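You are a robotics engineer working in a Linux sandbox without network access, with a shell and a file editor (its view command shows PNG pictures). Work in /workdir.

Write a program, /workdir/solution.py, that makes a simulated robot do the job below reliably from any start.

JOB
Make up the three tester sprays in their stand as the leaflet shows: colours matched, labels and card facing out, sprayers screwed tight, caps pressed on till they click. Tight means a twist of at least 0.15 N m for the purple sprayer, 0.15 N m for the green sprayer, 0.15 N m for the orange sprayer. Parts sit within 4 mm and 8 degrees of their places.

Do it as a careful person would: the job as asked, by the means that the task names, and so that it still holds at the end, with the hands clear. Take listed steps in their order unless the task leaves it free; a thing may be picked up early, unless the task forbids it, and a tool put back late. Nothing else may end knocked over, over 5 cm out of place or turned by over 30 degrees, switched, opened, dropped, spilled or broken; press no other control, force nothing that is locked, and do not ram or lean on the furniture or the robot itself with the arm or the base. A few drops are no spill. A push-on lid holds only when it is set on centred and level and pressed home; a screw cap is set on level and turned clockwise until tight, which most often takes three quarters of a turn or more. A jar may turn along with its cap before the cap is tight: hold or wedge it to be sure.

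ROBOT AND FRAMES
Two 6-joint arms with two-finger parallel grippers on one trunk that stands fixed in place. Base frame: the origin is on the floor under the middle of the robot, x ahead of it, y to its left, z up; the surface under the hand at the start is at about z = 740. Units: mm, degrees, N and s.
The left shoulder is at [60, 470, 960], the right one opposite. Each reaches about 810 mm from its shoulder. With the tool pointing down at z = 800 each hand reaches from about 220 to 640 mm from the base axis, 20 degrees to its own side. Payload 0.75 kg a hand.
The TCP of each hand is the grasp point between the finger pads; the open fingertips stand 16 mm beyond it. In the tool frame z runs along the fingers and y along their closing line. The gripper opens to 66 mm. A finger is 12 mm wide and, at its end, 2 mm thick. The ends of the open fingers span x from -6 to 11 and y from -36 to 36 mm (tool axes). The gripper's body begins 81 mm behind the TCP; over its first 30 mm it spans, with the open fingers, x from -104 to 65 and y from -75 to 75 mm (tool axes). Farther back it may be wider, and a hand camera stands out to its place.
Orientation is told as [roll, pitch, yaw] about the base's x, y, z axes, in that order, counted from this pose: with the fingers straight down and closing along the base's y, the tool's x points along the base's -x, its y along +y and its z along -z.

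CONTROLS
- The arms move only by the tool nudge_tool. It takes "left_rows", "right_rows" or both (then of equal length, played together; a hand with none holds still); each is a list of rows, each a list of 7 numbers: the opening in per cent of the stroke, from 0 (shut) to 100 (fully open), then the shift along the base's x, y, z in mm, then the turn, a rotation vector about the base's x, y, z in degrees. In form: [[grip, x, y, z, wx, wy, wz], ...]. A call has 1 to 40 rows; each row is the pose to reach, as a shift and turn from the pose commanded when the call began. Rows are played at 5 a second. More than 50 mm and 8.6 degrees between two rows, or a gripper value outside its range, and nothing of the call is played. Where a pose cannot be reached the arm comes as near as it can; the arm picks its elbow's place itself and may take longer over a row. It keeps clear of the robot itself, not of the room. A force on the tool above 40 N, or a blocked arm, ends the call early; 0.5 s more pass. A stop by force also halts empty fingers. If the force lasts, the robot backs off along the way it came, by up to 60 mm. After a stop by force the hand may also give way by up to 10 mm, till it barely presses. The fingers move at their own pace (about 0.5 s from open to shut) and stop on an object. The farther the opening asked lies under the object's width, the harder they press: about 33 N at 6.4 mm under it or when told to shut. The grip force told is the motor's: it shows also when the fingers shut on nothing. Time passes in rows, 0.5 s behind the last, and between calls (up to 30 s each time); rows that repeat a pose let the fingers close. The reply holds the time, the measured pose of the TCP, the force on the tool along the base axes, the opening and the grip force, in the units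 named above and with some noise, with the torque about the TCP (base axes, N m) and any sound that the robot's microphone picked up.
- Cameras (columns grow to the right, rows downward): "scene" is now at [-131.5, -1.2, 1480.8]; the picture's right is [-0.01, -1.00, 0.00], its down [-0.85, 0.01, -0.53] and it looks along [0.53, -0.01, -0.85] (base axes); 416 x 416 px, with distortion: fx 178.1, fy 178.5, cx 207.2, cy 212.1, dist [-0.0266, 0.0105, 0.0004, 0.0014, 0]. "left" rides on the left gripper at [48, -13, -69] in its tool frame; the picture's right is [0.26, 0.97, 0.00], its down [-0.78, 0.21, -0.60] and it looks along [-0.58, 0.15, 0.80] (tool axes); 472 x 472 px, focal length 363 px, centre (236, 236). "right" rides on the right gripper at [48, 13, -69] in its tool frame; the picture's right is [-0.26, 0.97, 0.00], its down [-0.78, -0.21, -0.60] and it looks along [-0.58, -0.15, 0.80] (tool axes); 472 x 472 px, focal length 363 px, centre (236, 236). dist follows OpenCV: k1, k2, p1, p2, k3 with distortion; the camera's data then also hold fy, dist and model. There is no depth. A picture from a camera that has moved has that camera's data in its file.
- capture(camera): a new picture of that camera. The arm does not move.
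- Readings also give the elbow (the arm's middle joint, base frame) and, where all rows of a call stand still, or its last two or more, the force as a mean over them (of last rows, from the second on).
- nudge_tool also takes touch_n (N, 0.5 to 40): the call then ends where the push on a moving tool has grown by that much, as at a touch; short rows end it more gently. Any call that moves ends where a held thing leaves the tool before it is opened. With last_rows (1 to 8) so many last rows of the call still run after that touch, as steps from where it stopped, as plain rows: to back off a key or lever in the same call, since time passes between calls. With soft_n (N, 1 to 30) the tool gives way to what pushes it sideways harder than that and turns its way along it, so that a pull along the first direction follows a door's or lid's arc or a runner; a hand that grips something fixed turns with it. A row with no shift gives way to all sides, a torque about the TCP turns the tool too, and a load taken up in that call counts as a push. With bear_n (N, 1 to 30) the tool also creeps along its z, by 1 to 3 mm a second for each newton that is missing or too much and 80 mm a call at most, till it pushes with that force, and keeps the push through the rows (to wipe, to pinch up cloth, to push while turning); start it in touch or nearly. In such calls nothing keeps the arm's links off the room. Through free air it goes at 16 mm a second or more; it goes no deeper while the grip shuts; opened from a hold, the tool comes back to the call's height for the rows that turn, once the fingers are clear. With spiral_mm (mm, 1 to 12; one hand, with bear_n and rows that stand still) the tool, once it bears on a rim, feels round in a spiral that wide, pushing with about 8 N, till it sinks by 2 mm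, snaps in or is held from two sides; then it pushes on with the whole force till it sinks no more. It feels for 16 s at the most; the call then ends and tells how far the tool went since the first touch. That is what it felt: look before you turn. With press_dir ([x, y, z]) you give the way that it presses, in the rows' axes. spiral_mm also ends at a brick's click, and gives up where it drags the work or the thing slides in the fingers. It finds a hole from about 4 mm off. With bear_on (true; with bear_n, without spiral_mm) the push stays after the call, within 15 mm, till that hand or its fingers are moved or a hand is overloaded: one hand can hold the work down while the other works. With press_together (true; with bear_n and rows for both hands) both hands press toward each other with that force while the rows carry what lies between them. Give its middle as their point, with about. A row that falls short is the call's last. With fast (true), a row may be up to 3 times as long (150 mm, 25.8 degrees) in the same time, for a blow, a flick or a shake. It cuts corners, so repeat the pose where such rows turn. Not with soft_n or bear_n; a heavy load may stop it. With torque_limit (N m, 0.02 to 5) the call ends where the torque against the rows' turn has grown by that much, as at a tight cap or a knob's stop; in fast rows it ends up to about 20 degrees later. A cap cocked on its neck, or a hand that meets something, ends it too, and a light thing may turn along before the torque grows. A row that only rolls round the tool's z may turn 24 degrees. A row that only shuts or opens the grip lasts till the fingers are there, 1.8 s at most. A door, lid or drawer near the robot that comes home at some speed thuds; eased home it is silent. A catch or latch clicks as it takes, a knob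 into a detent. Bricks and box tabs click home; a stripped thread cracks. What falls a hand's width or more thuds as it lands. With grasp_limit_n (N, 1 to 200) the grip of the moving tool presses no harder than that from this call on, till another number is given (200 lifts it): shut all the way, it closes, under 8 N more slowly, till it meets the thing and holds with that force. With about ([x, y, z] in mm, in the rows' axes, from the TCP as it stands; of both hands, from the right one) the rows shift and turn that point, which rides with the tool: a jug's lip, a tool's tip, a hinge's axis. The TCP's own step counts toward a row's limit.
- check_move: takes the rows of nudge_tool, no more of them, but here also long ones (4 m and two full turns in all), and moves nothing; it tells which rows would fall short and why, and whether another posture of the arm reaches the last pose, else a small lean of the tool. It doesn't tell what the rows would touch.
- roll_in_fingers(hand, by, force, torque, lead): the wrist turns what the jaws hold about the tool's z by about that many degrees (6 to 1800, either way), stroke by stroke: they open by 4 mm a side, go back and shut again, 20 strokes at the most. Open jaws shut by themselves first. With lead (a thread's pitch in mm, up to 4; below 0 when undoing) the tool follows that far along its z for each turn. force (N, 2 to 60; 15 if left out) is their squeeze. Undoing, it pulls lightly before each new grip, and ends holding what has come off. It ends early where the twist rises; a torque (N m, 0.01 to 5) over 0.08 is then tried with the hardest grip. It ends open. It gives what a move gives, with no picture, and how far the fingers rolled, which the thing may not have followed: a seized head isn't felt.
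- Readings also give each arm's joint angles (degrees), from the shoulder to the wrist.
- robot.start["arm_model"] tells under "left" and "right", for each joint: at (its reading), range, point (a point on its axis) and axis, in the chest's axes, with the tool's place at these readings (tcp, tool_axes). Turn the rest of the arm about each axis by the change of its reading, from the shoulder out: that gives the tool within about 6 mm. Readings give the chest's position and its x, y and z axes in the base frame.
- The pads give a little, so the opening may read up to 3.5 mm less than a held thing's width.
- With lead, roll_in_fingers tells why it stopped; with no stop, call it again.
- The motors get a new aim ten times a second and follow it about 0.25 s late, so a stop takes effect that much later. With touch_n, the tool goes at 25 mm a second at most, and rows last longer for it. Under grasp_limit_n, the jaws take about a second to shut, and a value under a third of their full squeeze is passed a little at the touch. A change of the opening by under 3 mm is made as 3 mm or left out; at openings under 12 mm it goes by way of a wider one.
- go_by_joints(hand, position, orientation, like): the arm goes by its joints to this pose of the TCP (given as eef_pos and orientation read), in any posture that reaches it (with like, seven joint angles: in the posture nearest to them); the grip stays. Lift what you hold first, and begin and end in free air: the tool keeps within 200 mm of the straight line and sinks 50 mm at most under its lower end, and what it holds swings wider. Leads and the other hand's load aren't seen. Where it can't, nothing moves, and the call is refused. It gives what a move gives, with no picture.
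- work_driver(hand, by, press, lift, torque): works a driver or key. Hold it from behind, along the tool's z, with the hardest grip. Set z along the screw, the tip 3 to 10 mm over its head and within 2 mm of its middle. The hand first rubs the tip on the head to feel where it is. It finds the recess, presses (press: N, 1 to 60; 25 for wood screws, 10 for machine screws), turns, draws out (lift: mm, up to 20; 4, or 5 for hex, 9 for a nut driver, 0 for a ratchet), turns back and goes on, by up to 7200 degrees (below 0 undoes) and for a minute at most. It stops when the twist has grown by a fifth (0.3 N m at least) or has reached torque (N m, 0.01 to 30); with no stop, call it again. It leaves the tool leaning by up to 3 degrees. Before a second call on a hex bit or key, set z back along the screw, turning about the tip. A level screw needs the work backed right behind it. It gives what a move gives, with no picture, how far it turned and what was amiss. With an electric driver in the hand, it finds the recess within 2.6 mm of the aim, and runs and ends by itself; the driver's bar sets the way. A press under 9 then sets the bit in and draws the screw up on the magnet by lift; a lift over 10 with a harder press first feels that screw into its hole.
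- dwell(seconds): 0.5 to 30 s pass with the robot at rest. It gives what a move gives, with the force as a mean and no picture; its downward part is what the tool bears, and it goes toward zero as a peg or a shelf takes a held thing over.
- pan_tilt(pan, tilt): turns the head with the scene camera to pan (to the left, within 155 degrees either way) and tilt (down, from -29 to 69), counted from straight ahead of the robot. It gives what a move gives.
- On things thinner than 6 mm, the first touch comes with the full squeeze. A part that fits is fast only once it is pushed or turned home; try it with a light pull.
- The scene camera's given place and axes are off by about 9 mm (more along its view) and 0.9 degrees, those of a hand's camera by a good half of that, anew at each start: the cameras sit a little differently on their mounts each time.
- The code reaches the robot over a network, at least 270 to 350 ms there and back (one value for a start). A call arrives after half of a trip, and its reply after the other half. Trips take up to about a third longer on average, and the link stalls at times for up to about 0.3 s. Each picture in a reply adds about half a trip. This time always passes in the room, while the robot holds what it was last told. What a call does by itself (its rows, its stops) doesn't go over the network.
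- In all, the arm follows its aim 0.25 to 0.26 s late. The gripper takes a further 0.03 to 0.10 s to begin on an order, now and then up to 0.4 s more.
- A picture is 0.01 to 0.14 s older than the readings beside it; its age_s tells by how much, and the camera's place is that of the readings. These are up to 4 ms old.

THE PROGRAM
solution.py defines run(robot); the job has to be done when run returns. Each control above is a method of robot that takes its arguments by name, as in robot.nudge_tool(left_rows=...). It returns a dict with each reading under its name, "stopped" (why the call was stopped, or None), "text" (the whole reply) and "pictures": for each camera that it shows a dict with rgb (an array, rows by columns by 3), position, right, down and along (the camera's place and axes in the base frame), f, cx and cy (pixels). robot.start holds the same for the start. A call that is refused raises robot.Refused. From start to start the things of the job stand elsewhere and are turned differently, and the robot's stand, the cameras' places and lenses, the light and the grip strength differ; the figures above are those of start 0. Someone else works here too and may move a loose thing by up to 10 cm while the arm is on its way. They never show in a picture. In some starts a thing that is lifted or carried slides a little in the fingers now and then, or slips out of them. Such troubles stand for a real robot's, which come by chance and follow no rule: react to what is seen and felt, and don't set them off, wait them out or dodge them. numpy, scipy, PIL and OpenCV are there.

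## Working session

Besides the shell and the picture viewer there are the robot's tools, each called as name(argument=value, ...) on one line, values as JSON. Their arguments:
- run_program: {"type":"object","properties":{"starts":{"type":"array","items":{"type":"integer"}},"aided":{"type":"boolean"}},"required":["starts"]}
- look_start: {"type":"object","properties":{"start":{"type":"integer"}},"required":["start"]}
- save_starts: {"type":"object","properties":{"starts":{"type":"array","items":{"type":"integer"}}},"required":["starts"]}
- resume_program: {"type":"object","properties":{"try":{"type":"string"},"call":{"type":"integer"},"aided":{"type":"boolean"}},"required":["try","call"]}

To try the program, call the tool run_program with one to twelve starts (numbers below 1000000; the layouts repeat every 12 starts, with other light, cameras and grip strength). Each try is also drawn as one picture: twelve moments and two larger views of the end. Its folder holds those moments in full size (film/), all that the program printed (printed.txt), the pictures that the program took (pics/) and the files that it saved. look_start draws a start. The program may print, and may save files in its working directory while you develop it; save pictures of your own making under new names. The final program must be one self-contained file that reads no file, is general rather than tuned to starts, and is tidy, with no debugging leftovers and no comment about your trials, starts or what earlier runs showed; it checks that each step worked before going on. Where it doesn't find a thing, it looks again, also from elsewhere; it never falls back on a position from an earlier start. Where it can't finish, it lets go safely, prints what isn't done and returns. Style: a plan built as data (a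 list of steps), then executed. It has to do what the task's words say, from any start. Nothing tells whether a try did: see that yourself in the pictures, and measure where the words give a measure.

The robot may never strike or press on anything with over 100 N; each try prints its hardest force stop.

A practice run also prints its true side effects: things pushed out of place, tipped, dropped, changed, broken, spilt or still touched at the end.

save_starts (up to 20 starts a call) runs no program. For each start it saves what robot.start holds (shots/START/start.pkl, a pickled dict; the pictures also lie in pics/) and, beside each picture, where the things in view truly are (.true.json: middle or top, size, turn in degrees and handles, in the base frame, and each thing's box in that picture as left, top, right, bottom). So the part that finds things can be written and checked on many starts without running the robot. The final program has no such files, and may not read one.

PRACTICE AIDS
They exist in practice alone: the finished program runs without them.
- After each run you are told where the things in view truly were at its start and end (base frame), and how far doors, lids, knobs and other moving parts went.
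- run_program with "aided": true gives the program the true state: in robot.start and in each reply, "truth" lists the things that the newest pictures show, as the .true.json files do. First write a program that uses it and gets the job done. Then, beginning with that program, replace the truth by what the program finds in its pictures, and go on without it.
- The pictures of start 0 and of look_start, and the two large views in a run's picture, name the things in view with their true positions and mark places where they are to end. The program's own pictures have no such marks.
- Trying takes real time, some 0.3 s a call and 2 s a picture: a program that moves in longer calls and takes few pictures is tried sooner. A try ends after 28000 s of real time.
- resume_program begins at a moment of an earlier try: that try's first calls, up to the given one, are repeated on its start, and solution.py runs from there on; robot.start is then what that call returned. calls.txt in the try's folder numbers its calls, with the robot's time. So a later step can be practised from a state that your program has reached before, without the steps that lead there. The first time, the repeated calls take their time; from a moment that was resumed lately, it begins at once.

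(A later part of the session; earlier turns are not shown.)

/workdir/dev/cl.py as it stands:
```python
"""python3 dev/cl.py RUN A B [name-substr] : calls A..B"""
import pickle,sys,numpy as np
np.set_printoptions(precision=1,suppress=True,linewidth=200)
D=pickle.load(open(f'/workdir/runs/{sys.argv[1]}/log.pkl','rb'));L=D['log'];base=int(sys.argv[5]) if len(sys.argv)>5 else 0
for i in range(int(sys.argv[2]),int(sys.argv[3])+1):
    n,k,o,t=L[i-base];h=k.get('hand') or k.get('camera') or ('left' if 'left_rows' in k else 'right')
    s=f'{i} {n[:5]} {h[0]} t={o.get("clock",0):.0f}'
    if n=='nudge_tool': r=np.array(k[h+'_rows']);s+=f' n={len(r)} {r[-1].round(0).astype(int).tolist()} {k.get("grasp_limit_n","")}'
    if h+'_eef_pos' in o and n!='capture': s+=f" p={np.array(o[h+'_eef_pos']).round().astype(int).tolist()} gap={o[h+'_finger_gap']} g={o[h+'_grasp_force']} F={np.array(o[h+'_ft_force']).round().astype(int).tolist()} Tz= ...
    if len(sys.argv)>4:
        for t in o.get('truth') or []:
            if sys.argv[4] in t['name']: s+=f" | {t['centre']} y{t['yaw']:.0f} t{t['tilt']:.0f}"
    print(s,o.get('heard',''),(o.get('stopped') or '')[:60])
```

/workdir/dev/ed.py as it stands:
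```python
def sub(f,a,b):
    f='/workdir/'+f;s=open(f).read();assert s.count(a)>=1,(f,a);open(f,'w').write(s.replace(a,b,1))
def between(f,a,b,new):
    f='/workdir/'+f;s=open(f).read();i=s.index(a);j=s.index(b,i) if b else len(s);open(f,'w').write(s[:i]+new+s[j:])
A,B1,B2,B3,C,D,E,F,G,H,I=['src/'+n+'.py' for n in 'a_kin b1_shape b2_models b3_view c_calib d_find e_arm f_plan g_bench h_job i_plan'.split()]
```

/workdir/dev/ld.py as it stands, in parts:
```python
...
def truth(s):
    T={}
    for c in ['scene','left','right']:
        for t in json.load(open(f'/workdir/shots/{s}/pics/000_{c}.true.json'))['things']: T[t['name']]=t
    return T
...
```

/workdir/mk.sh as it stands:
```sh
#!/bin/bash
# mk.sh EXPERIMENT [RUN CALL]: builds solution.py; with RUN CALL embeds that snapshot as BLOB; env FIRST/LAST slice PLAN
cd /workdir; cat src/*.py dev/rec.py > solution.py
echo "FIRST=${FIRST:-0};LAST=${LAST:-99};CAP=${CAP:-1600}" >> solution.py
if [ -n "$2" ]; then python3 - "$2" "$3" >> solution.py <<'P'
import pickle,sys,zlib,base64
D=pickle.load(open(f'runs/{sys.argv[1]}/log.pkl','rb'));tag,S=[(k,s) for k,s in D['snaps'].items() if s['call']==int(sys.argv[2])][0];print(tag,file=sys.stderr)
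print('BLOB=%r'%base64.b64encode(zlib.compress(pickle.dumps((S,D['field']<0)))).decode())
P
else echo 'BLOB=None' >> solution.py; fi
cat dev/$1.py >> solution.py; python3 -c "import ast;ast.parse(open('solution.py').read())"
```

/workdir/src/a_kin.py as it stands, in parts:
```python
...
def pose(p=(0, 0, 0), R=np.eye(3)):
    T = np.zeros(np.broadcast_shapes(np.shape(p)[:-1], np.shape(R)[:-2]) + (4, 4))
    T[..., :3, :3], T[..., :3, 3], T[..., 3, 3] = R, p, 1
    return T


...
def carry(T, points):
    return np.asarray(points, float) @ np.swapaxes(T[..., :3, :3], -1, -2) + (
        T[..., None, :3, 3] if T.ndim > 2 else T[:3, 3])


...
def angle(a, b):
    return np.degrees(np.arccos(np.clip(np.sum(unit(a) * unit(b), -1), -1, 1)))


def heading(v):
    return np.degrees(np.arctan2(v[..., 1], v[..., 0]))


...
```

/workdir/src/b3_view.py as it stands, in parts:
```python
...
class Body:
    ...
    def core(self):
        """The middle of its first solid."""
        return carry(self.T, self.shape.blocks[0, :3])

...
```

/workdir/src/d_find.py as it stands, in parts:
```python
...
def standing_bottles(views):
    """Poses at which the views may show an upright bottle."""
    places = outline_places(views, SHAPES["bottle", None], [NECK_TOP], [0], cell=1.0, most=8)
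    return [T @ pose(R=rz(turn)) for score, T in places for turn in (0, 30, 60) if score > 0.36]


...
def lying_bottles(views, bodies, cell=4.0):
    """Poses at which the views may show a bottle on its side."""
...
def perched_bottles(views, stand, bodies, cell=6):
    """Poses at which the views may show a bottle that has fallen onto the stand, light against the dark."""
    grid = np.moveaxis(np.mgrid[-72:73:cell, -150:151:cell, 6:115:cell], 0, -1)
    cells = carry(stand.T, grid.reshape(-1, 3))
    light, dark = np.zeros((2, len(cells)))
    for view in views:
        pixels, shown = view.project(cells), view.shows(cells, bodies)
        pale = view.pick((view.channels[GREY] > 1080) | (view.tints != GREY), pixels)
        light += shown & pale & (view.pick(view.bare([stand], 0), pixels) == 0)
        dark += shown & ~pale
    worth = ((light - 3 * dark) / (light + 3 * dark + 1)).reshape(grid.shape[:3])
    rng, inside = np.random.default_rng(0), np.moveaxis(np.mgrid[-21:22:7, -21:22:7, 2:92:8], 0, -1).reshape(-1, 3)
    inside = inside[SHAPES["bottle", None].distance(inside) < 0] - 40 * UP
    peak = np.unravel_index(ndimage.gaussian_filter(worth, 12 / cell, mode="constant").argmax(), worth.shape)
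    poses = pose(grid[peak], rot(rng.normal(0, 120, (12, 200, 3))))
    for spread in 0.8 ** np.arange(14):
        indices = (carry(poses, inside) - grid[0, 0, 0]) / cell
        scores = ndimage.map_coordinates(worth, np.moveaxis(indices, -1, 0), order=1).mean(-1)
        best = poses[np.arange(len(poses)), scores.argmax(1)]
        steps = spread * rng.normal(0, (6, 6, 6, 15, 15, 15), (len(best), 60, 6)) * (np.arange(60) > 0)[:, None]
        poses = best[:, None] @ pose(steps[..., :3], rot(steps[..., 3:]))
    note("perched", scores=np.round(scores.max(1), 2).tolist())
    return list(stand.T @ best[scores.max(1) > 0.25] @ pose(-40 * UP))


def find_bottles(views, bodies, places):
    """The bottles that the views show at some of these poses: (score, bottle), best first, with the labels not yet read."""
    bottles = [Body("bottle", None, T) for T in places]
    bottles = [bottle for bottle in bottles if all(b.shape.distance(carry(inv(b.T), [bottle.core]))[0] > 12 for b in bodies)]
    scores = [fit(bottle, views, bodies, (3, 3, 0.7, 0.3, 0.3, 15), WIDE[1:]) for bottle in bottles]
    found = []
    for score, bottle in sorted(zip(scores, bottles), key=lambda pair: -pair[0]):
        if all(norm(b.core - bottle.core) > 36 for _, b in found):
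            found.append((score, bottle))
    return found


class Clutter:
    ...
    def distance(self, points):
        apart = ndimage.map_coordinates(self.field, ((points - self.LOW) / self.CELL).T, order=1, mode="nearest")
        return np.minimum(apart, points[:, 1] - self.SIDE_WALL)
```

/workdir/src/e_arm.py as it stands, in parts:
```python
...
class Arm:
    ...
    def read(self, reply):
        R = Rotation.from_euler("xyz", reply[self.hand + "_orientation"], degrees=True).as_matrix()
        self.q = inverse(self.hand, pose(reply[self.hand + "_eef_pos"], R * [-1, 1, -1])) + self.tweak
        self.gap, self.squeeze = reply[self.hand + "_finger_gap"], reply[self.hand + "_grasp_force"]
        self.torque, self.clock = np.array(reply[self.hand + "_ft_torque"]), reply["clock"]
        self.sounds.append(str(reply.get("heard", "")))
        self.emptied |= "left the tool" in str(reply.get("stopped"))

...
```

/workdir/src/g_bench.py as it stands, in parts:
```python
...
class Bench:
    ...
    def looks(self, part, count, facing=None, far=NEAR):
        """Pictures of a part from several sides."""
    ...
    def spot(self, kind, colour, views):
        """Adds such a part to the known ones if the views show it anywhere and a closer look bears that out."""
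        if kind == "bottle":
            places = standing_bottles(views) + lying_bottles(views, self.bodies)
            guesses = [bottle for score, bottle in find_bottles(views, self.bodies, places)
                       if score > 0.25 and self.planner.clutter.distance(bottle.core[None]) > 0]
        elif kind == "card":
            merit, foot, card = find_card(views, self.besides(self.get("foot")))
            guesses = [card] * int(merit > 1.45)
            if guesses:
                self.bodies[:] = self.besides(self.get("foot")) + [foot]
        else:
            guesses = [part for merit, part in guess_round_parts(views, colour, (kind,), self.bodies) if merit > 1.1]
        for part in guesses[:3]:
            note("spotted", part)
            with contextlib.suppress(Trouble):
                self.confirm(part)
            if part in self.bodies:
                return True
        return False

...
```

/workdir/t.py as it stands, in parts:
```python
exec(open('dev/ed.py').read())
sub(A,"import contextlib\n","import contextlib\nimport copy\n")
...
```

```bash
cd /workdir && python3 - <<'E'
exec(open('dev/ed.py').read())
between(D,'''    rng, inside = np.random.default_rng(0), np.moveaxis(''','''def find_bottles(views, bodies, places):''','''    peak = np.unravel_index(ndimage.gaussian_filter(worth, 12 / cell, mode="constant").argmax(), worth.shape)
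    rng, inside = np.random.default_rng(0), np.mgrid[-18:19:6, -18:19:6, -32:33:8].reshape(3, -1).T
    poses = pose(grid[peak], rot(rng.normal(0, 120, (3, 200, 3))))
    for spread in 0.8 ** np.arange(14):
        indices = (carry(poses, inside) - grid[0, 0, 0]) / cell
        scores = ndimage.map_coordinates(worth, np.moveaxis(indices, -1, 0), order=1).mean(-1)
        best = poses[np.arange(len(poses)), scores.argmax(1)]
        steps = spread * rng.normal(0, (6, 6, 6, 15, 15, 15), (len(best), 60, 6)) * (np.arange(60) > 0)[:, None]
        poses = best[:, None] @ pose(steps[..., :3], rot(steps[..., 3:]))
    note("perched", scores=np.round(scores.max(1), 2).tolist())
    return [stand.T @ T @ pose(R=rx(flip) @ rz(roll)) @ pose(-35 * UP)
            for T in best[scores.max(1) > 0.4] for flip in (0, 180) for roll in (0, 30, 60)]


''')
sub(D,'''def find_bottles(views, bodies, places):''','''def find_bottles(views, bodies, places, spread=(3, 3, 0.7, 0.3, 0.3, 15)):''')
sub(D,'''fit(bottle, views, bodies, (3, 3, 0.7, 0.3, 0.3, 15), WIDE[1:])''','''fit(bottle, views, bodies, spread, WIDE[1:])''')
sub(G,'''            places = standing_bottles(views) + lying_bottles(views, self.bodies)
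            guesses = [bottle for score, bottle in find_bottles(views, self.bodies, places)
                       if score > 0.25 and self.planner.clutter.distance(bottle.core[None]) > 0]
''','''            found = find_bottles(views, self.bodies, standing_bottles(views) + lying_bottles(views, self.bodies))
            found += find_bottles(views, self.bodies, perched_bottles(views, self.stand, self.bodies), ANYHOW)
            guesses = [bottle for score, bottle in sorted(found, key=lambda pair: -pair[0])
                       if score > 0.25 and self.planner.clutter.distance(bottle.core[None]) > 0]
''')
E
cat > /tmp/t2.py <<'E'
exec(open("/workdir/dev/dry.py").read().split("\nif __name__")[0])
def note(what,part=None,**k): print(what,k)
L=looks('028_start141');t=L[246].truth[('bottle',2)];print(t['centre'],t['yaw'],t['tilt'])
for calls in([230,233,235,237,240,243,246],[c for c in L.calls if 331<c<402],[175,177,179,181,183,186,189],[87,89,91,93,95,98,100]):
    V=[L[c] for c in calls];B=[b for b in V[-1].bodies if not(b.kind=='bottle' and b.colour!=0)];t0=time.time()
    for s,b in find_bottles(V,B,perched_bottles(V,B[0],B),ANYHOW): print(b.middle,heading(b.axis).round(),angle(b.axis,UP).round(),round(s,2))
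    print(len(V),time.time()-t0)
E
python3 /tmp/t2.py
```

```text
[549.0, -61.0, 791.0] 32.0 105
perched {'scores': [0.75, 0.75, 0.75]}
[542.37 -66.68 790.47] -38.0 104.0 0.72
7 3.3667900562286377
perched {'scores': [0.82, 0.82, 0.82]}
[544.26 -66.69 790.57] -46.0 104.0 0.74
32 7.528014183044434
perched {'scores': [0.04, 0.05, 0.04]}
7 0.8275001049041748
perched {'scores': [0.08, 0.08, 0.08]}
7 0.6650424003601074
```

```bash
cd /workdir; FIRST=3 LAST=4 CAP=600 ./mk.sh full 028_start141 228
```

```text
228 recovered
```

resume_program(try="028_start141", call=228, aided=true)

```text
start 141: the program ran to its end; ended at 1816 s after 600 calls; force stops 0; side effects: none; picture: runs/033_start141/film.png
truly, at the start (base frame, mm): lavender tester bottle middle [321.0, 213.0, 786.0], turned 33.0 degrees; purple scent cartridge middle [526.0, -186.0, 749.0], turned 96.0 degrees; lime tester bottle middle [624.0, 130.0, 786.0], turned 51.0 degrees; green scent cartridge middle [489.0, -122.0, 762.0], turned -174.0 degrees; sandal tester bottle middle [347.0, 45.0, 786.0], turned 126.0 degrees; orange scent cartridge middle [401.0, -280.0, 762.0], turned 113.0 degrees; tester card middle [449.0, -60.0, 772.0], turned -90.0 degrees; purple sprayer middle [642.0, -176.0, 756.0], turned -68.0 degrees; purple spray cap middle [518.0, 187.0, 752.0], turned -179.0 degrees; green sprayer middle [408.0, -145.0, 756.0], turned 67.0 degrees; green spray cap middle [511.0, 132.0, 752.0], turned -11.0 degrees; orange sprayer middle [677.0, -332.0, 756.0], turned -147.0 degrees; orange spray cap middle [448.0, 52.0, 752.0], turned -131.0 degrees; trial floor cleaner bottle middle [465.0, 360.0, 813.0], turned -55.0 degrees; trial bathroom cleaner bottle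 middle [545.0, 360.0, 813.0], turned 80.0 degrees; trial toilet cleaner bottle middle [630.0, 356.0, 815.0], turned -115.0 degrees
truly, at the end (base frame, mm): lavender tester bottle middle [550.0, 15.0, 792.0], turned -94.0 degrees; lime tester bottle middle [550.0, -59.0, 792.0], turned -90.0 degrees; green scent cartridge middle [550.0, -58.0, 824.0], turned 142.0 degrees; sandal tester bottle middle [549.0, -134.0, 792.0], turned -90.0 degrees; tester card middle [449.0, -60.0, 772.0], turned -90.0 degrees; purple sprayer middle [550.0, 15.0, 819.0], turned -43.0 degrees; purple spray cap middle [518.0, 187.0, 752.0], turned -179.0 degrees; green sprayer middle [408.0, -145.0, 756.0], turned 67.0 degrees; green spray cap middle [511.0, 132.0, 752.0], turned -11.0 degrees; orange sprayer middle [677.0, -332.0, 756.0], turned -147.0 degrees; orange spray cap middle [448.0, 52.0, 752.0], turned -131.0 degrees; tester leaflet middle [800.0, -17.0, 873.0], turned -92.0 degrees; trial floor cleaner bottle middle [465.0, 360.0, 813.0], turned -55.0 degrees; trial bathroom cleaner bottle middle [545.0, 360.0, 813.0], turned 80.0 degrees; trial toilet cleaner bottle middle [630.0, 356.0, 815.0], turned -115.0 degrees; trial disinfectant bottle middle [715.0, 360.0, 806.0], turned -160.0 degrees
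UNDONE ['CAPPED'] setbacks 1
```

```bash
cd /workdir; grep -v -E "\] (down|measure|seated) " runs/033_start141/out.txt | cut -c1-190
```

```text
[235] locate orange bottle score=0.11 TRUE mine-[-52.8 -38.2 -14.3] tilt 105/5.7 yaw 32/-126
[246] perched  scores=[0.75, 0.75, 0.75]
[246] spotted bottle 
[252] locate bottle score=0.84
[252] route purple bottle cost=9.13 hand=left lean=50.00 to=[544.5   8.8 746. ] TRUE mine-[-3.4 -4.1 -0.3] tilt 90/89.5 yaw 62/122
[257] approach purple bottle score=0.79 latest=0.71 n=136 moved=[-0.8 -0.3  2.1  1.2 -0.8  0.2] TRUE mine-[-4.3 -4.5  1.8] tilt 90/89.7 yaw 62/2
[288] put purple bottle score=0.84 off=[ 0.6 -0.3  0.9] lean=0.35 TRUE mine-[-5.7 -6.4  0.9] tilt 0/0.3 yaw -90/-90
== 288 place bottle 0 t=720
[299] route bottle cost=12.81 hand=left lean=90.00 to=[465. 120. 761.]
[304] approach bottle score=0.14 latest=0.01 n=40 moved=[-2.1 -3.4 -0.3  0.2 -1.7  0.2]
Setback: the bottle is not as it was.
== 312 recovered t=788
[318] locate bottle score=0.16
[328] perched  scores=[0.23, 0.23, 0.23]
[328] spotted bottle 
[335] locate green bottle score=0.78 TRUE mine-[-5.2 -2.1  0.6] tilt 90/90.5 yaw -121/60
[346] route bottle cost=inf hand=left lean=170.00 to=[507.7 -39.5 803.9]
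[346] route green cartridge cost=5.43 hand=right lean=0.00 to=[350. -80. 740.] TRUE mine-[-6.7 -5.6  0.6] tilt 0/0.0 yaw -174
[350] approach green cartridge score=0.77 latest=0.51 n=72 moved=[-0.6 -0.2  1.9  0.2 -0.1  0. ] TRUE mine-[-7.3 -5.9  2.5] tilt 0/0.2 yaw -174
[363] suspect green sprayer  TRUE mine-[-7.4 -4.5  1.1] tilt 90/92.4 yaw 67
[379] put green cartridge score=0.78 off=[0.6 1.  0.6] lean=0.09 TRUE mine-[-6.4 -4.1  0.6] tilt 0/0.1 yaw -160
[390] route bottle cost=24.42 hand=right lean=80.00 to=[332.5 -30.3 761. ]
[394] approach bottle score=0.78 latest=0.86 n=59 moved=[-0.4  0.5 -2.4  0.2 -1.5 -1. ]
[424] put bottle score=0.77 off=[-1.  -1.3 -1.3] lean=0.23
[437] route bottle cost=7.32 hand=left lean=60.00 to=[350.  80. 740.]
[441] approach bottle score=0.78 latest=0.69 n=104 moved=[-0.8 -1.   1.   1.3  0.7  0.1]
[471] put orange bottle score=0.76 off=[ 1.4 -2.6  0.7] lean=0.38 TRUE mine-[-5.3 -5.5  0.7] tilt 0/0.4 yaw 13/12
[471] route orange bottle cost=6.12 hand=right lean=20.00 to=[ 542.8 -141.2  746. ] TRUE mine-[-5.3 -5.5  0.7] tilt 0/0.4 yaw 13/12
[477] approach orange bottle score=0.65 latest=0.52 n=117 moved=[-0.8  1.4 -1.5  0.1  0.7  1. ] TRUE mine-[-5.5 -4.1 -0.8] tilt 0/1.0 yaw 13/13
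[508] put orange bottle score=0.73 off=[0.8 1.3 0.2] lean=0.47 TRUE mine-[-7.4 -6.3  0.2] tilt 0/0.5 yaw -90/-89
[516] locate green sprayer score=0.73 TRUE mine-[-7.2 -4.4  0.3] tilt 90/90.3 yaw 67
== 516 place bottle 2 t=1261
[516] route green bottle cost=7.62 hand=right lean=60.00 to=[543.6 -66.2 746. ] TRUE mine-[-5.2 -2.1  0.6] tilt 90/90.5 yaw -121/60
[521] approach green bottle score=0.86 latest=0.63 n=136 moved=[-0.4  0.1 -1.3 -0.3 -0.7  0.1] TRUE mine-[-5.6 -1.9 -0. ] tilt 90/89.8 yaw -121/-86
[554] put green bottle score=0.83 off=[1.1 0.9 0.6] lean=0.10 TRUE mine-[-6.3 -6.2  0.6] tilt 0/0.1 yaw -90/-91
== 554 place bottle 1 t=1324
[554] route purple cartridge cost=11.00 hand=right lean=40.00 to=[545.2   8.6 802. ] TRUE mine-[-7.8 -5.8  0.7] tilt 85/84.8 yaw 96
[559] approach purple cartridge score=0.81 latest=0.63 n=98 moved=[-0.5  0.1  1.3 -0.1 -0.6 -0.1] TRUE mine-[-8.3 -5.6  1.8] tilt 85/85.4 yaw 96
[593] put purple cartridge score=0.75 off=[ 0.3 -0.7  0.6] lean=0.69 TRUE mine-[-5.7 -7.1  0.6] tilt 0/0.7 yaw 18
== 593 place cartridge 0 t=1391
[593] route green cartridge cost=8.36 hand=right lean=20.00 to=[544.7 -65.2 802. ] TRUE mine-[-6.4 -4.1  0.6] tilt 0/0.1 yaw -160
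[599] approach green cartridge score=0.75 latest=0.60 n=87 moved=[ 0.2 -0.4  0.5 -0.   0.1  0. ] TRUE mine-[-6.2 -4.4  1.1] tilt 0/0.2 yaw -160
[633] put green cartridge score=0.82 off=[-1.6 -0.1  1.7] lean=0.57 TRUE mine-[-7.  -7.5  1.7] tilt 0/0.6 yaw 142
== 633 place cartridge 1 t=1461
[633] route orange cartridge cost=8.21 hand=right lean=10.00 to=[ 543.6 -140.2  802. ] TRUE mine-[-9.1 -3.9  0.7] tilt 0/0.2 yaw 113
[639] approach orange cartridge score=0.86 latest=0.73 n=55 moved=[-0.3 -0.2  1.1 -0.  -0.1 -0. ] TRUE mine-[-9.4 -4.1  1.8] tilt 0/0.1 yaw 113
[670] put orange cartridge score=0.85 off=[-2.2  0.5  1.6] lean=0.13 TRUE mine-[-6.6 -5.6  1.6] tilt 0/0.1 yaw -9
== 670 place cartridge 2 t=1528
[670] route purple sprayer cost=14.68 hand=right lean=80.00 to=[545.2   8.6 826. ] TRUE mine-[-7.6 -7.  -0.5] tilt 90/90.2 yaw -68
[676] approach purple sprayer score=0.62 latest=0.51 n=145 moved=[-0.5 -0.1 -0.9  0.1  0.   0.6] TRUE mine-[-8.1 -7.2 -1.4] tilt 90/90.3 yaw -68
[727] put purple sprayer score=0.73 off=[-0.6 -0.1  4.3] lean=0.23 TRUE mine-[-5.3 -5.5 -0.5] tilt 0/0.2 yaw 154
[734] approach purple sprayer score=0.57 latest=0.54 n=115 moved=[ 0.1 -0.5  0.2  0.2  0.2 -0. ] TRUE mine-[-5.3 -6.  -0.3] tilt 0/0.3 yaw 154
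[744] clings  scores=[0.48, 0.19, 0.18] aside=[0.6, -7.6, 1.8]
[753] clings  scores=[0.5, 0.24, 0.16] aside=[0.4, -7.7, 0.4]
[765] clings  scores=[0.46, 0.19, 0.14] aside=[0.5, -6.8, -0.0]
[776] clings  scores=[0.46, 0.21, 0.24] aside=[1.3, -7.6, 0.8]
[787] clings  scores=[0.51, 0.21, 0.21] aside=[0.8, -7.1, 0.6]
[798] clings  scores=[0.46, 0.21, 0.24] aside=[1.0, -7.9, 0.8]
[810] clings  scores=[0.52, 0.25, 0.25] aside=[0.2, -7.3, -0.1]
[815] firm purple sprayer k=8 n=30 stopped=False twist=0.41 true=[550.0, 15.0, 820.0] y-42 t0
[817] clings  scores=[0.48, 0.2, 0.21] aside=[0.5, -2.2, 2.9]
[823] firm purple sprayer k=2 n=31 stopped=False twist=0.46 true=[550.0, 15.0, 819.0] y-43 t0
[825] clings  scores=[0.45, 0.26, 0.25] aside=[0.7, -5.9, 1.4]
[825] tight purple sprayer hand=left lean=40.00 n=31 base=0.06 last=[0.06, 0.04, 0.41, 0.46] TRUE mine-[-5.3 -7.   4.7] tilt 0/0.3 yaw -43
```

```bash
cd /workdir; for s in 144 146 147 149 152 154; do grep -B2 -A1 -E "Setback: the (fingers do not|right arm (did not|fell))" runs/029_start$s/out.txt | cut -c1-200 | sed "s/^/$s /"; done
```

```text
144 [765] approach orange sprayer score=0.57 latest=0.51 n=115 moved=[ 0.  -0.7 -0.3 -0.6  0.1 -0. ] TRUE mine-[-1.9  0.6 -0.8] tilt 0/0.6 yaw -81
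144 [831] firm orange sprayer k=12 n=31 stopped=False twist=0.27 true=[551.0, -133.0, 820.0] y88 t2
144 Setback: the fingers do not get to the orange sprayer.
144 == 847 recovered t=1730
146 [489] route green cartridge cost=18.72 hand=right lean=70.00 to=[542.5 -67.2 802. ] TRUE mine-[-9.9 -9.   0.2] tilt 85/85.4 yaw -150
146 [495] approach green cartridge score=0.77 latest=0.45 n=92 moved=[ 0.8  0.8 -0.   0.4  0.3  0.2] TRUE mine-[-9.  -8.2 -0.1] tilt 85/85.9 yaw -150
146 Setback: the right arm did not get there.
146 == 508 recovered t=1020
147 == 707 place cartridge 0 t=1567
147 [707] route green cartridge cost=11.48 hand=right lean=60.00 to=[ 500.6 -110.2  802. ] TRUE mine-[0.5 0.1 0.5] tilt 85/85.7 yaw 43
147 Setback: the right arm fell short.
147 == 721 recovered t=1604
149 [632] put purple sprayer score=0.66 off=[0.5 1.1 4. ] lean=0.42 TRUE mine-[-1.2 -4.  -0.8] tilt 0/0.4 yaw -168
149 [639] approach purple sprayer score=0.58 latest=0.53 n=115 moved=[-0.5  0.3 -0.   0.2  0.   0. ] TRUE mine-[-1.7 -3.7 -0.8] tilt 0/0.2 yaw -168
149 Setback: the fingers do not get to the purple sprayer.
149 == 693 recovered t=1404
152 [437] last resort orange cartridge cost=3.24 hand=right TRUE mine-[-8.8 -1.3  0.5] tilt 85/85.7 yaw -179
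152 [444] approach orange cartridge score=0.83 latest=0.64 n=108 moved=[-0.1  0.3 -0.2  1.   0.3  0.3] TRUE mine-[-8.8 -1.  -0. ] tilt 85/86.7 yaw -179
152 Setback: the fingers do not get to the orange cartridge.
152 == 459 recovered t=1042
152 --
152 [691] route green sprayer cost=14.76 hand=right lean=70.00 to=[ 491.3 -211.7  826. ] TRUE mine-[-9.  -2.  -1.3] tilt 90/90.0 yaw -18
152 [696] approach green sprayer score=0.63 latest=0.31 n=143 moved=[3.1 1.  0.6 0.3 1.  0.3] TRUE mine-[-5.9 -1.  -0.6] tilt 90/91.1 yaw -18
152 Setback: the right arm did not get there.
152 == 705 recovered t=1579
154 == 836 recovered t=1705
154 [842] locate green sprayer score=0.00 TRUE mine-[139.  -25.3   8.3] tilt 90/88.5 yaw -100
154 Setback: the right arm fell short.
154 == 857 recovered t=1755
```

```bash
cd /workdir && python3 dev/cl.py 029_start144 828 842 "orange sprayer" | cut -c1-170; echo; python3 dev/cl.py 029_start149 676 688 "purple sprayer" | cut -c1-170; echo; python3 dev/cl.py 029_start146 495 501 "green scent" | cut -c1-170; echo; python3 dev/cl.py 029_start152 696 700 "green sprayer" | cut -c1-170; echo;  python3 dev/cl.py 029_start147 708 714 | cut -c1-170; grep -h ">>" runs/029_start147/out.txt runs/029_start154/out.txt | cut -c1-300
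```

```text
828 nudge r t=1697 n=6 [0, -1, -5, -10, 0, 1, 0] 27 p=[552, -137, 852] gap=30.1 g=28.2 F=[5, 2, 3] Tz=0.02 | [550.0, -134.0, 820.0] y144 t0  
829 nudge r t=1699 n=5 [0, -4, 4, 3, 1, 0, -20]  p=[550, -138, 852] gap=30.1 g=29.0 F=[4, 1, 2] Tz=0.06 | [551.0, -134.0, 820.0] y124 t0  
830 nudge r t=1701 n=5 [0, -1, 0, -2, 1, 0, -20]  p=[548, -137, 852] gap=30.1 g=28.8 F=[2, 0, 2] Tz=0.04 | [551.0, -134.0, 819.0] y104 t0  
831 nudge r t=1703 n=5 [0, -1, 1, 0, 1, 0, -20]  p=[547, -134, 853] gap=30.1 g=29.2 F=[1, -1, 4] Tz=0.27 | [551.0, -133.0, 820.0] y88 t2  
832 nudge r t=1704 n=3 [67, 2, 0, -3, 0, 0, 0] 200 p=[547, -134, 853] gap=44.1 g=0.0 F=[0, 1, 0] Tz=-0.03 | [550.0, -135.0, 819.0] y90 t0  
833 nudge r t=1708 n=14 [67, 3, -6, -9, -3, 1, 59]  p=[548, -137, 844] gap=44.1 g=0.0 F=[-6, -3, 0] Tz=-0.03 | [550.0, -135.0, 819.0] y90 t0  
834 nudge r t=1709 n=2 [67, 0, 0, 0, 0, 0, -1]  p=[548, -136, 844] gap=44.1 g=0.1 F=[-5, -2, 0] Tz=0.0 | [550.0, -135.0, 819.0] y90 t0  
835 nudge r t=1710 n=2 [67, 1, 0, 14, 1, -1, 0]  p=[549, -137, 844] gap=44.1 g=0.1 F=[3, 1, -1] Tz=-0.03 | [550.0, -135.0, 819.0] y90 t0  
836 nudge r t=1712 n=2 [67, 0, 0, 1, 0, 0, 0]  p=[549, -138, 847] gap=44.1 g=0.2 F=[6, 3, 0] Tz=-0.03 | [550.0, -135.0, 819.0] y90 t0  
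837 nudge r t=1713 n=2 [67, -4, 5, -13, -1, 1, 0]  p=[549, -138, 846] gap=44.1 g=0.0 F=[-6, -3, 0] Tz=-0.01 | [550.0, -135.0, 819.0] y90 t0  
838 nudge r t=1714 n=2 [67, 0, 0, 0, 0, 0, 0]  p=[549, -137, 848] gap=44.1 g=0.1 F=[-5, -3, 0] Tz=0.0 | [550.0, -135.0, 819.0] y90 t0  
839 nudge r t=1715 n=2 [67, 6, -2, 19, 1, -2, 0]  p=[552, -136, 854] gap=44.1 g=0.0 F=[1, 1, -1] Tz=0.03 | [550.0, -135.0, 819.0] y90 t0  
840 nudge r t=1717 n=3 [91, -3, 0, -9, -1, 1, 0] 200 p=[552, -136, 855] gap=59.8 g=0.0 F=[-5, -2, 0] Tz=0.02 | [550.0, -135.0, 819.0] y90 t0  
841 nudge r t=1718 n=4 [91, 10, -19, 44, 0, -1, 0]  p=[560, -153, 884] gap=59.8 g=0.1 F=[4, 2, -2] Tz=0.05 | [550.0, -135.0, 819.0] y90 t0  
842 nudge r t=1720 n=2 [100, -3, 2, 2, 0, 1, 0]  p=[559, -154, 891] gap=66.1 g=0.0 F=[0, 0, -1] Tz=-0.02 | [550.0, -135.0, 819.0] y90 t0  

676 nudge l t=1373 n=5 [0, 1, -1, -10, 0, 0, -21]  p=[551, 21, 851] gap=29.9 g=24.7 F=[-4, 1, 1] Tz=0.04 | [550.0, 15.0, 822.0] y-93 t0  
677 nudge l t=1375 n=4 [0, 0, 0, 2, 0, -1, -15]  p=[552, 21, 852] gap=29.9 g=24.0 F=[-4, 2, 2] Tz=0.09 | [550.0, 16.0, 822.0] y-108 t1  
678 nudge l t=1376 n=3 [67, -2, -3, 8, -1, 0, 0] 200 p=[551, 21, 853] gap=43.8 g=0.1 F=[-4, 2, -1] Tz=0.0 | [550.0, 15.0, 821.0] y-108 t0  
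679 nudge l t=1381 n=17 [67, -4, 0, -12, 2, 3, 76]  p=[550, 25, 845] gap=43.8 g=0.1 F=[-3, 4, 1] Tz=0.0 | [550.0, 15.0, 821.0] y-108 t0  
680 nudge l t=1382 n=2 [67, 1, -2, 19, -1, -1, 0]  p=[552, 24, 850] gap=43.8 g=0.0 F=[5, -4, -2] Tz=-0.02 | [550.0, 15.0, 821.0] y-108 t0  
681 nudge l t=1383 n=2 [67, -5, 4, -26, 2, 2, 0]  p=[549, 26, 843] gap=43.8 g=0.1 F=[1, -1, 0] Tz=0.02 | [550.0, 15.0, 821.0] y-108 t0  
682 nudge l t=1384 n=2 [67, 3, -3, 7, -1, -1, 0]  p=[550, 26, 846] gap=43.8 g=0.0 F=[-4, 5, 0] Tz=-0.02 | [550.0, 15.0, 821.0] y-108 t0  
683 nudge l t=1386 n=2 [67, 0, -1, 14, -1, -1, 0]  p=[550, 25, 844] gap=43.8 g=0.1 F=[4, -5, -1] Tz=-0.02 | [550.0, 15.0, 821.0] y-108 t0  
684 nudge l t=1387 n=2 [67, 0, 0, -14, 1, 1, 0]  p=[550, 24, 844] gap=43.8 g=0.0 F=[-3, 3, -1] Tz=0.01 | [550.0, 15.0, 821.0] y-108 t0  
685 nudge l t=1388 n=2 [67, 0, 0, 14, -1, -1, 0]  p=[550, 24, 843] gap=43.8 g=0.1 F=[5, -5, -1] Tz=0.02 | [550.0, 15.0, 821.0] y-108 t0  
686 nudge l t=1390 n=3 [91, 2, 3, -11, 1, 1, 0] 200 p=[549, 23, 842] gap=60.0 g=0.0 F=[-1, -1, -1] Tz=-0.03 | [550.0, 15.0, 821.0] y-108 t0  
687 nudge l t=1391 n=4 [91, -27, 1, 32, 0, 0, 0]  p=[526, 25, 867] gap=60.0 g=0.0 F=[4, -4, 0] Tz=-0.02 | [550.0, 15.0, 821.0] y-108 t0  
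688 nudge l t=1393 n=4 [100, 2, -1, 34, -1, 0, 0]  p=[525, 26, 896] gap=65.8 g=0.0 F=[0, -1, 0] Tz=-0.04 | [550.0, 15.0, 821.0] y-108 t0  

495 captu r t=0 | [667.0, -187.0, 749.0] y-150 t85  
496 nudge r t=999 n=4 [46, 6, 16, -14, 1, 0, 0]  p=[670, -210, 781] gap=29.9 g=0.0 F=[-7, -2, 1] Tz=-0.03 | [667.0, -187.0, 749.0] y-150 t85  
497 nudge r t=1000 n=2 [46, 1, -3, 0, 0, 0, 0]  p=[670, -210, 780] gap=29.9 g=0.1 F=[-6, -1, 2] Tz=0.06 | [667.0, -187.0, 749.0] y-150 t85  
498 nudge r t=1001 n=3 [46, 1, 9, -12, 0, 0, 0]  p=[685, -199, 818] gap=29.9 g=0.0 F=[-19, -6, 5] Tz=0.02 | [667.0, -187.0, 749.0] y-150 t85  
499 go_by r t=1002 p=[686, -199, 821] gap=29.9 g=0.1 F=[-4, -1, 1] Tz=-0.02 | [667.0, -187.0, 749.0] y-150 t85  
500 nudge r t=1004 n=3 [70, 1, 0, 3, 0, 0, 0] 200 p=[688, -198, 826] gap=46.0 g=0.1 F=[3, 1, -1] Tz=0.01 | [667.0, -187.0, 749.0] y-150 t85  
501 nudge r t=1006 n=4 [70, -6, -20, 42, 0, -1, 0]  p=[681, -215, 857] gap=46.0 g=0.1 F=[7, 2, -1] Tz=-0.02 | [667.0, -187.0, 749.0] y-150 t85  

696 captu r t=0 | [582.0, -330.0, 756.0] y-18 t90  
697 nudge r t=1562 n=3 [80, 0, 8, -16, 1, 1, 0]  p=[612, -334, 816] gap=52.5 g=0.1 F=[-20, -3, 6] Tz=0.03 | [582.0, -330.0, 756.0] y-18 t90  
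698 go_by r t=1563 p=[611, -334, 812] gap=52.5 g=0.1 F=[-4, -1, 0] Tz=-0.02 | [582.0, -330.0, 756.0] y-18 t90  
699 nudge r t=1565 n=3 [100, -1, 0, -5, 0, 0, 0] 200 p=[610, -334, 808] gap=65.5 g=0.1 F=[-4, 0, 0] Tz=0.02 | [582.0, -330.0, 756.0] y-18 t90  
700 go_by l t=1566 p=[316, 470, 1064] gap=65.5 g=0.1 F=[1, 0, 1] Tz=-0.03 | [582.0, -330.0, 756.0] y-18 t90  

708 nudge l t=1575 n=25 [100, 18, 328, 173, -2, -6, 135]  p=[416, 356, 1041] gap=66.0 g=0.1 F=[2, -1, 1] Tz=-0.01  
709 nudge l t=1578 n=13 [100, -101, 112, 16, -1, -1, 69]  p=[315, 470, 1063] gap=66.0 g=0.0 F=[2, 0, 0] Tz=-0.01  
710 nudge r t=1585 n=25 [100, -53, 406, -219, -32, 12, 117]  p=[259, -69, 840] gap=65.8 g=0.0 F=[-2, -4, 0] Tz=-0.02  
711 captu r t=0  
712 nudge r t=1587 n=5 [78, -1, -3, -53, -1, 0, 0]  p=[259, -69, 798] gap=50.8 g=0.2 F=[0, 0, 1] Tz=-0.04  
713 go_by r t=1588 p=[259, -70, 798] gap=50.8 g=0.0 F=[-1, -1, 1] Tz=0.01  
714 nudge r t=1590 n=3 [100, 0, 0, 0, 0, 0, 0] 200 p=[259, -70, 798] gap=65.8 g=0.1 F=[-1, -2, 0] Tz=-0.04  
```

```bash
cd /workdir && cp -r src bak/src_034 && ./mk.sh full
```

```text
(no output)
```

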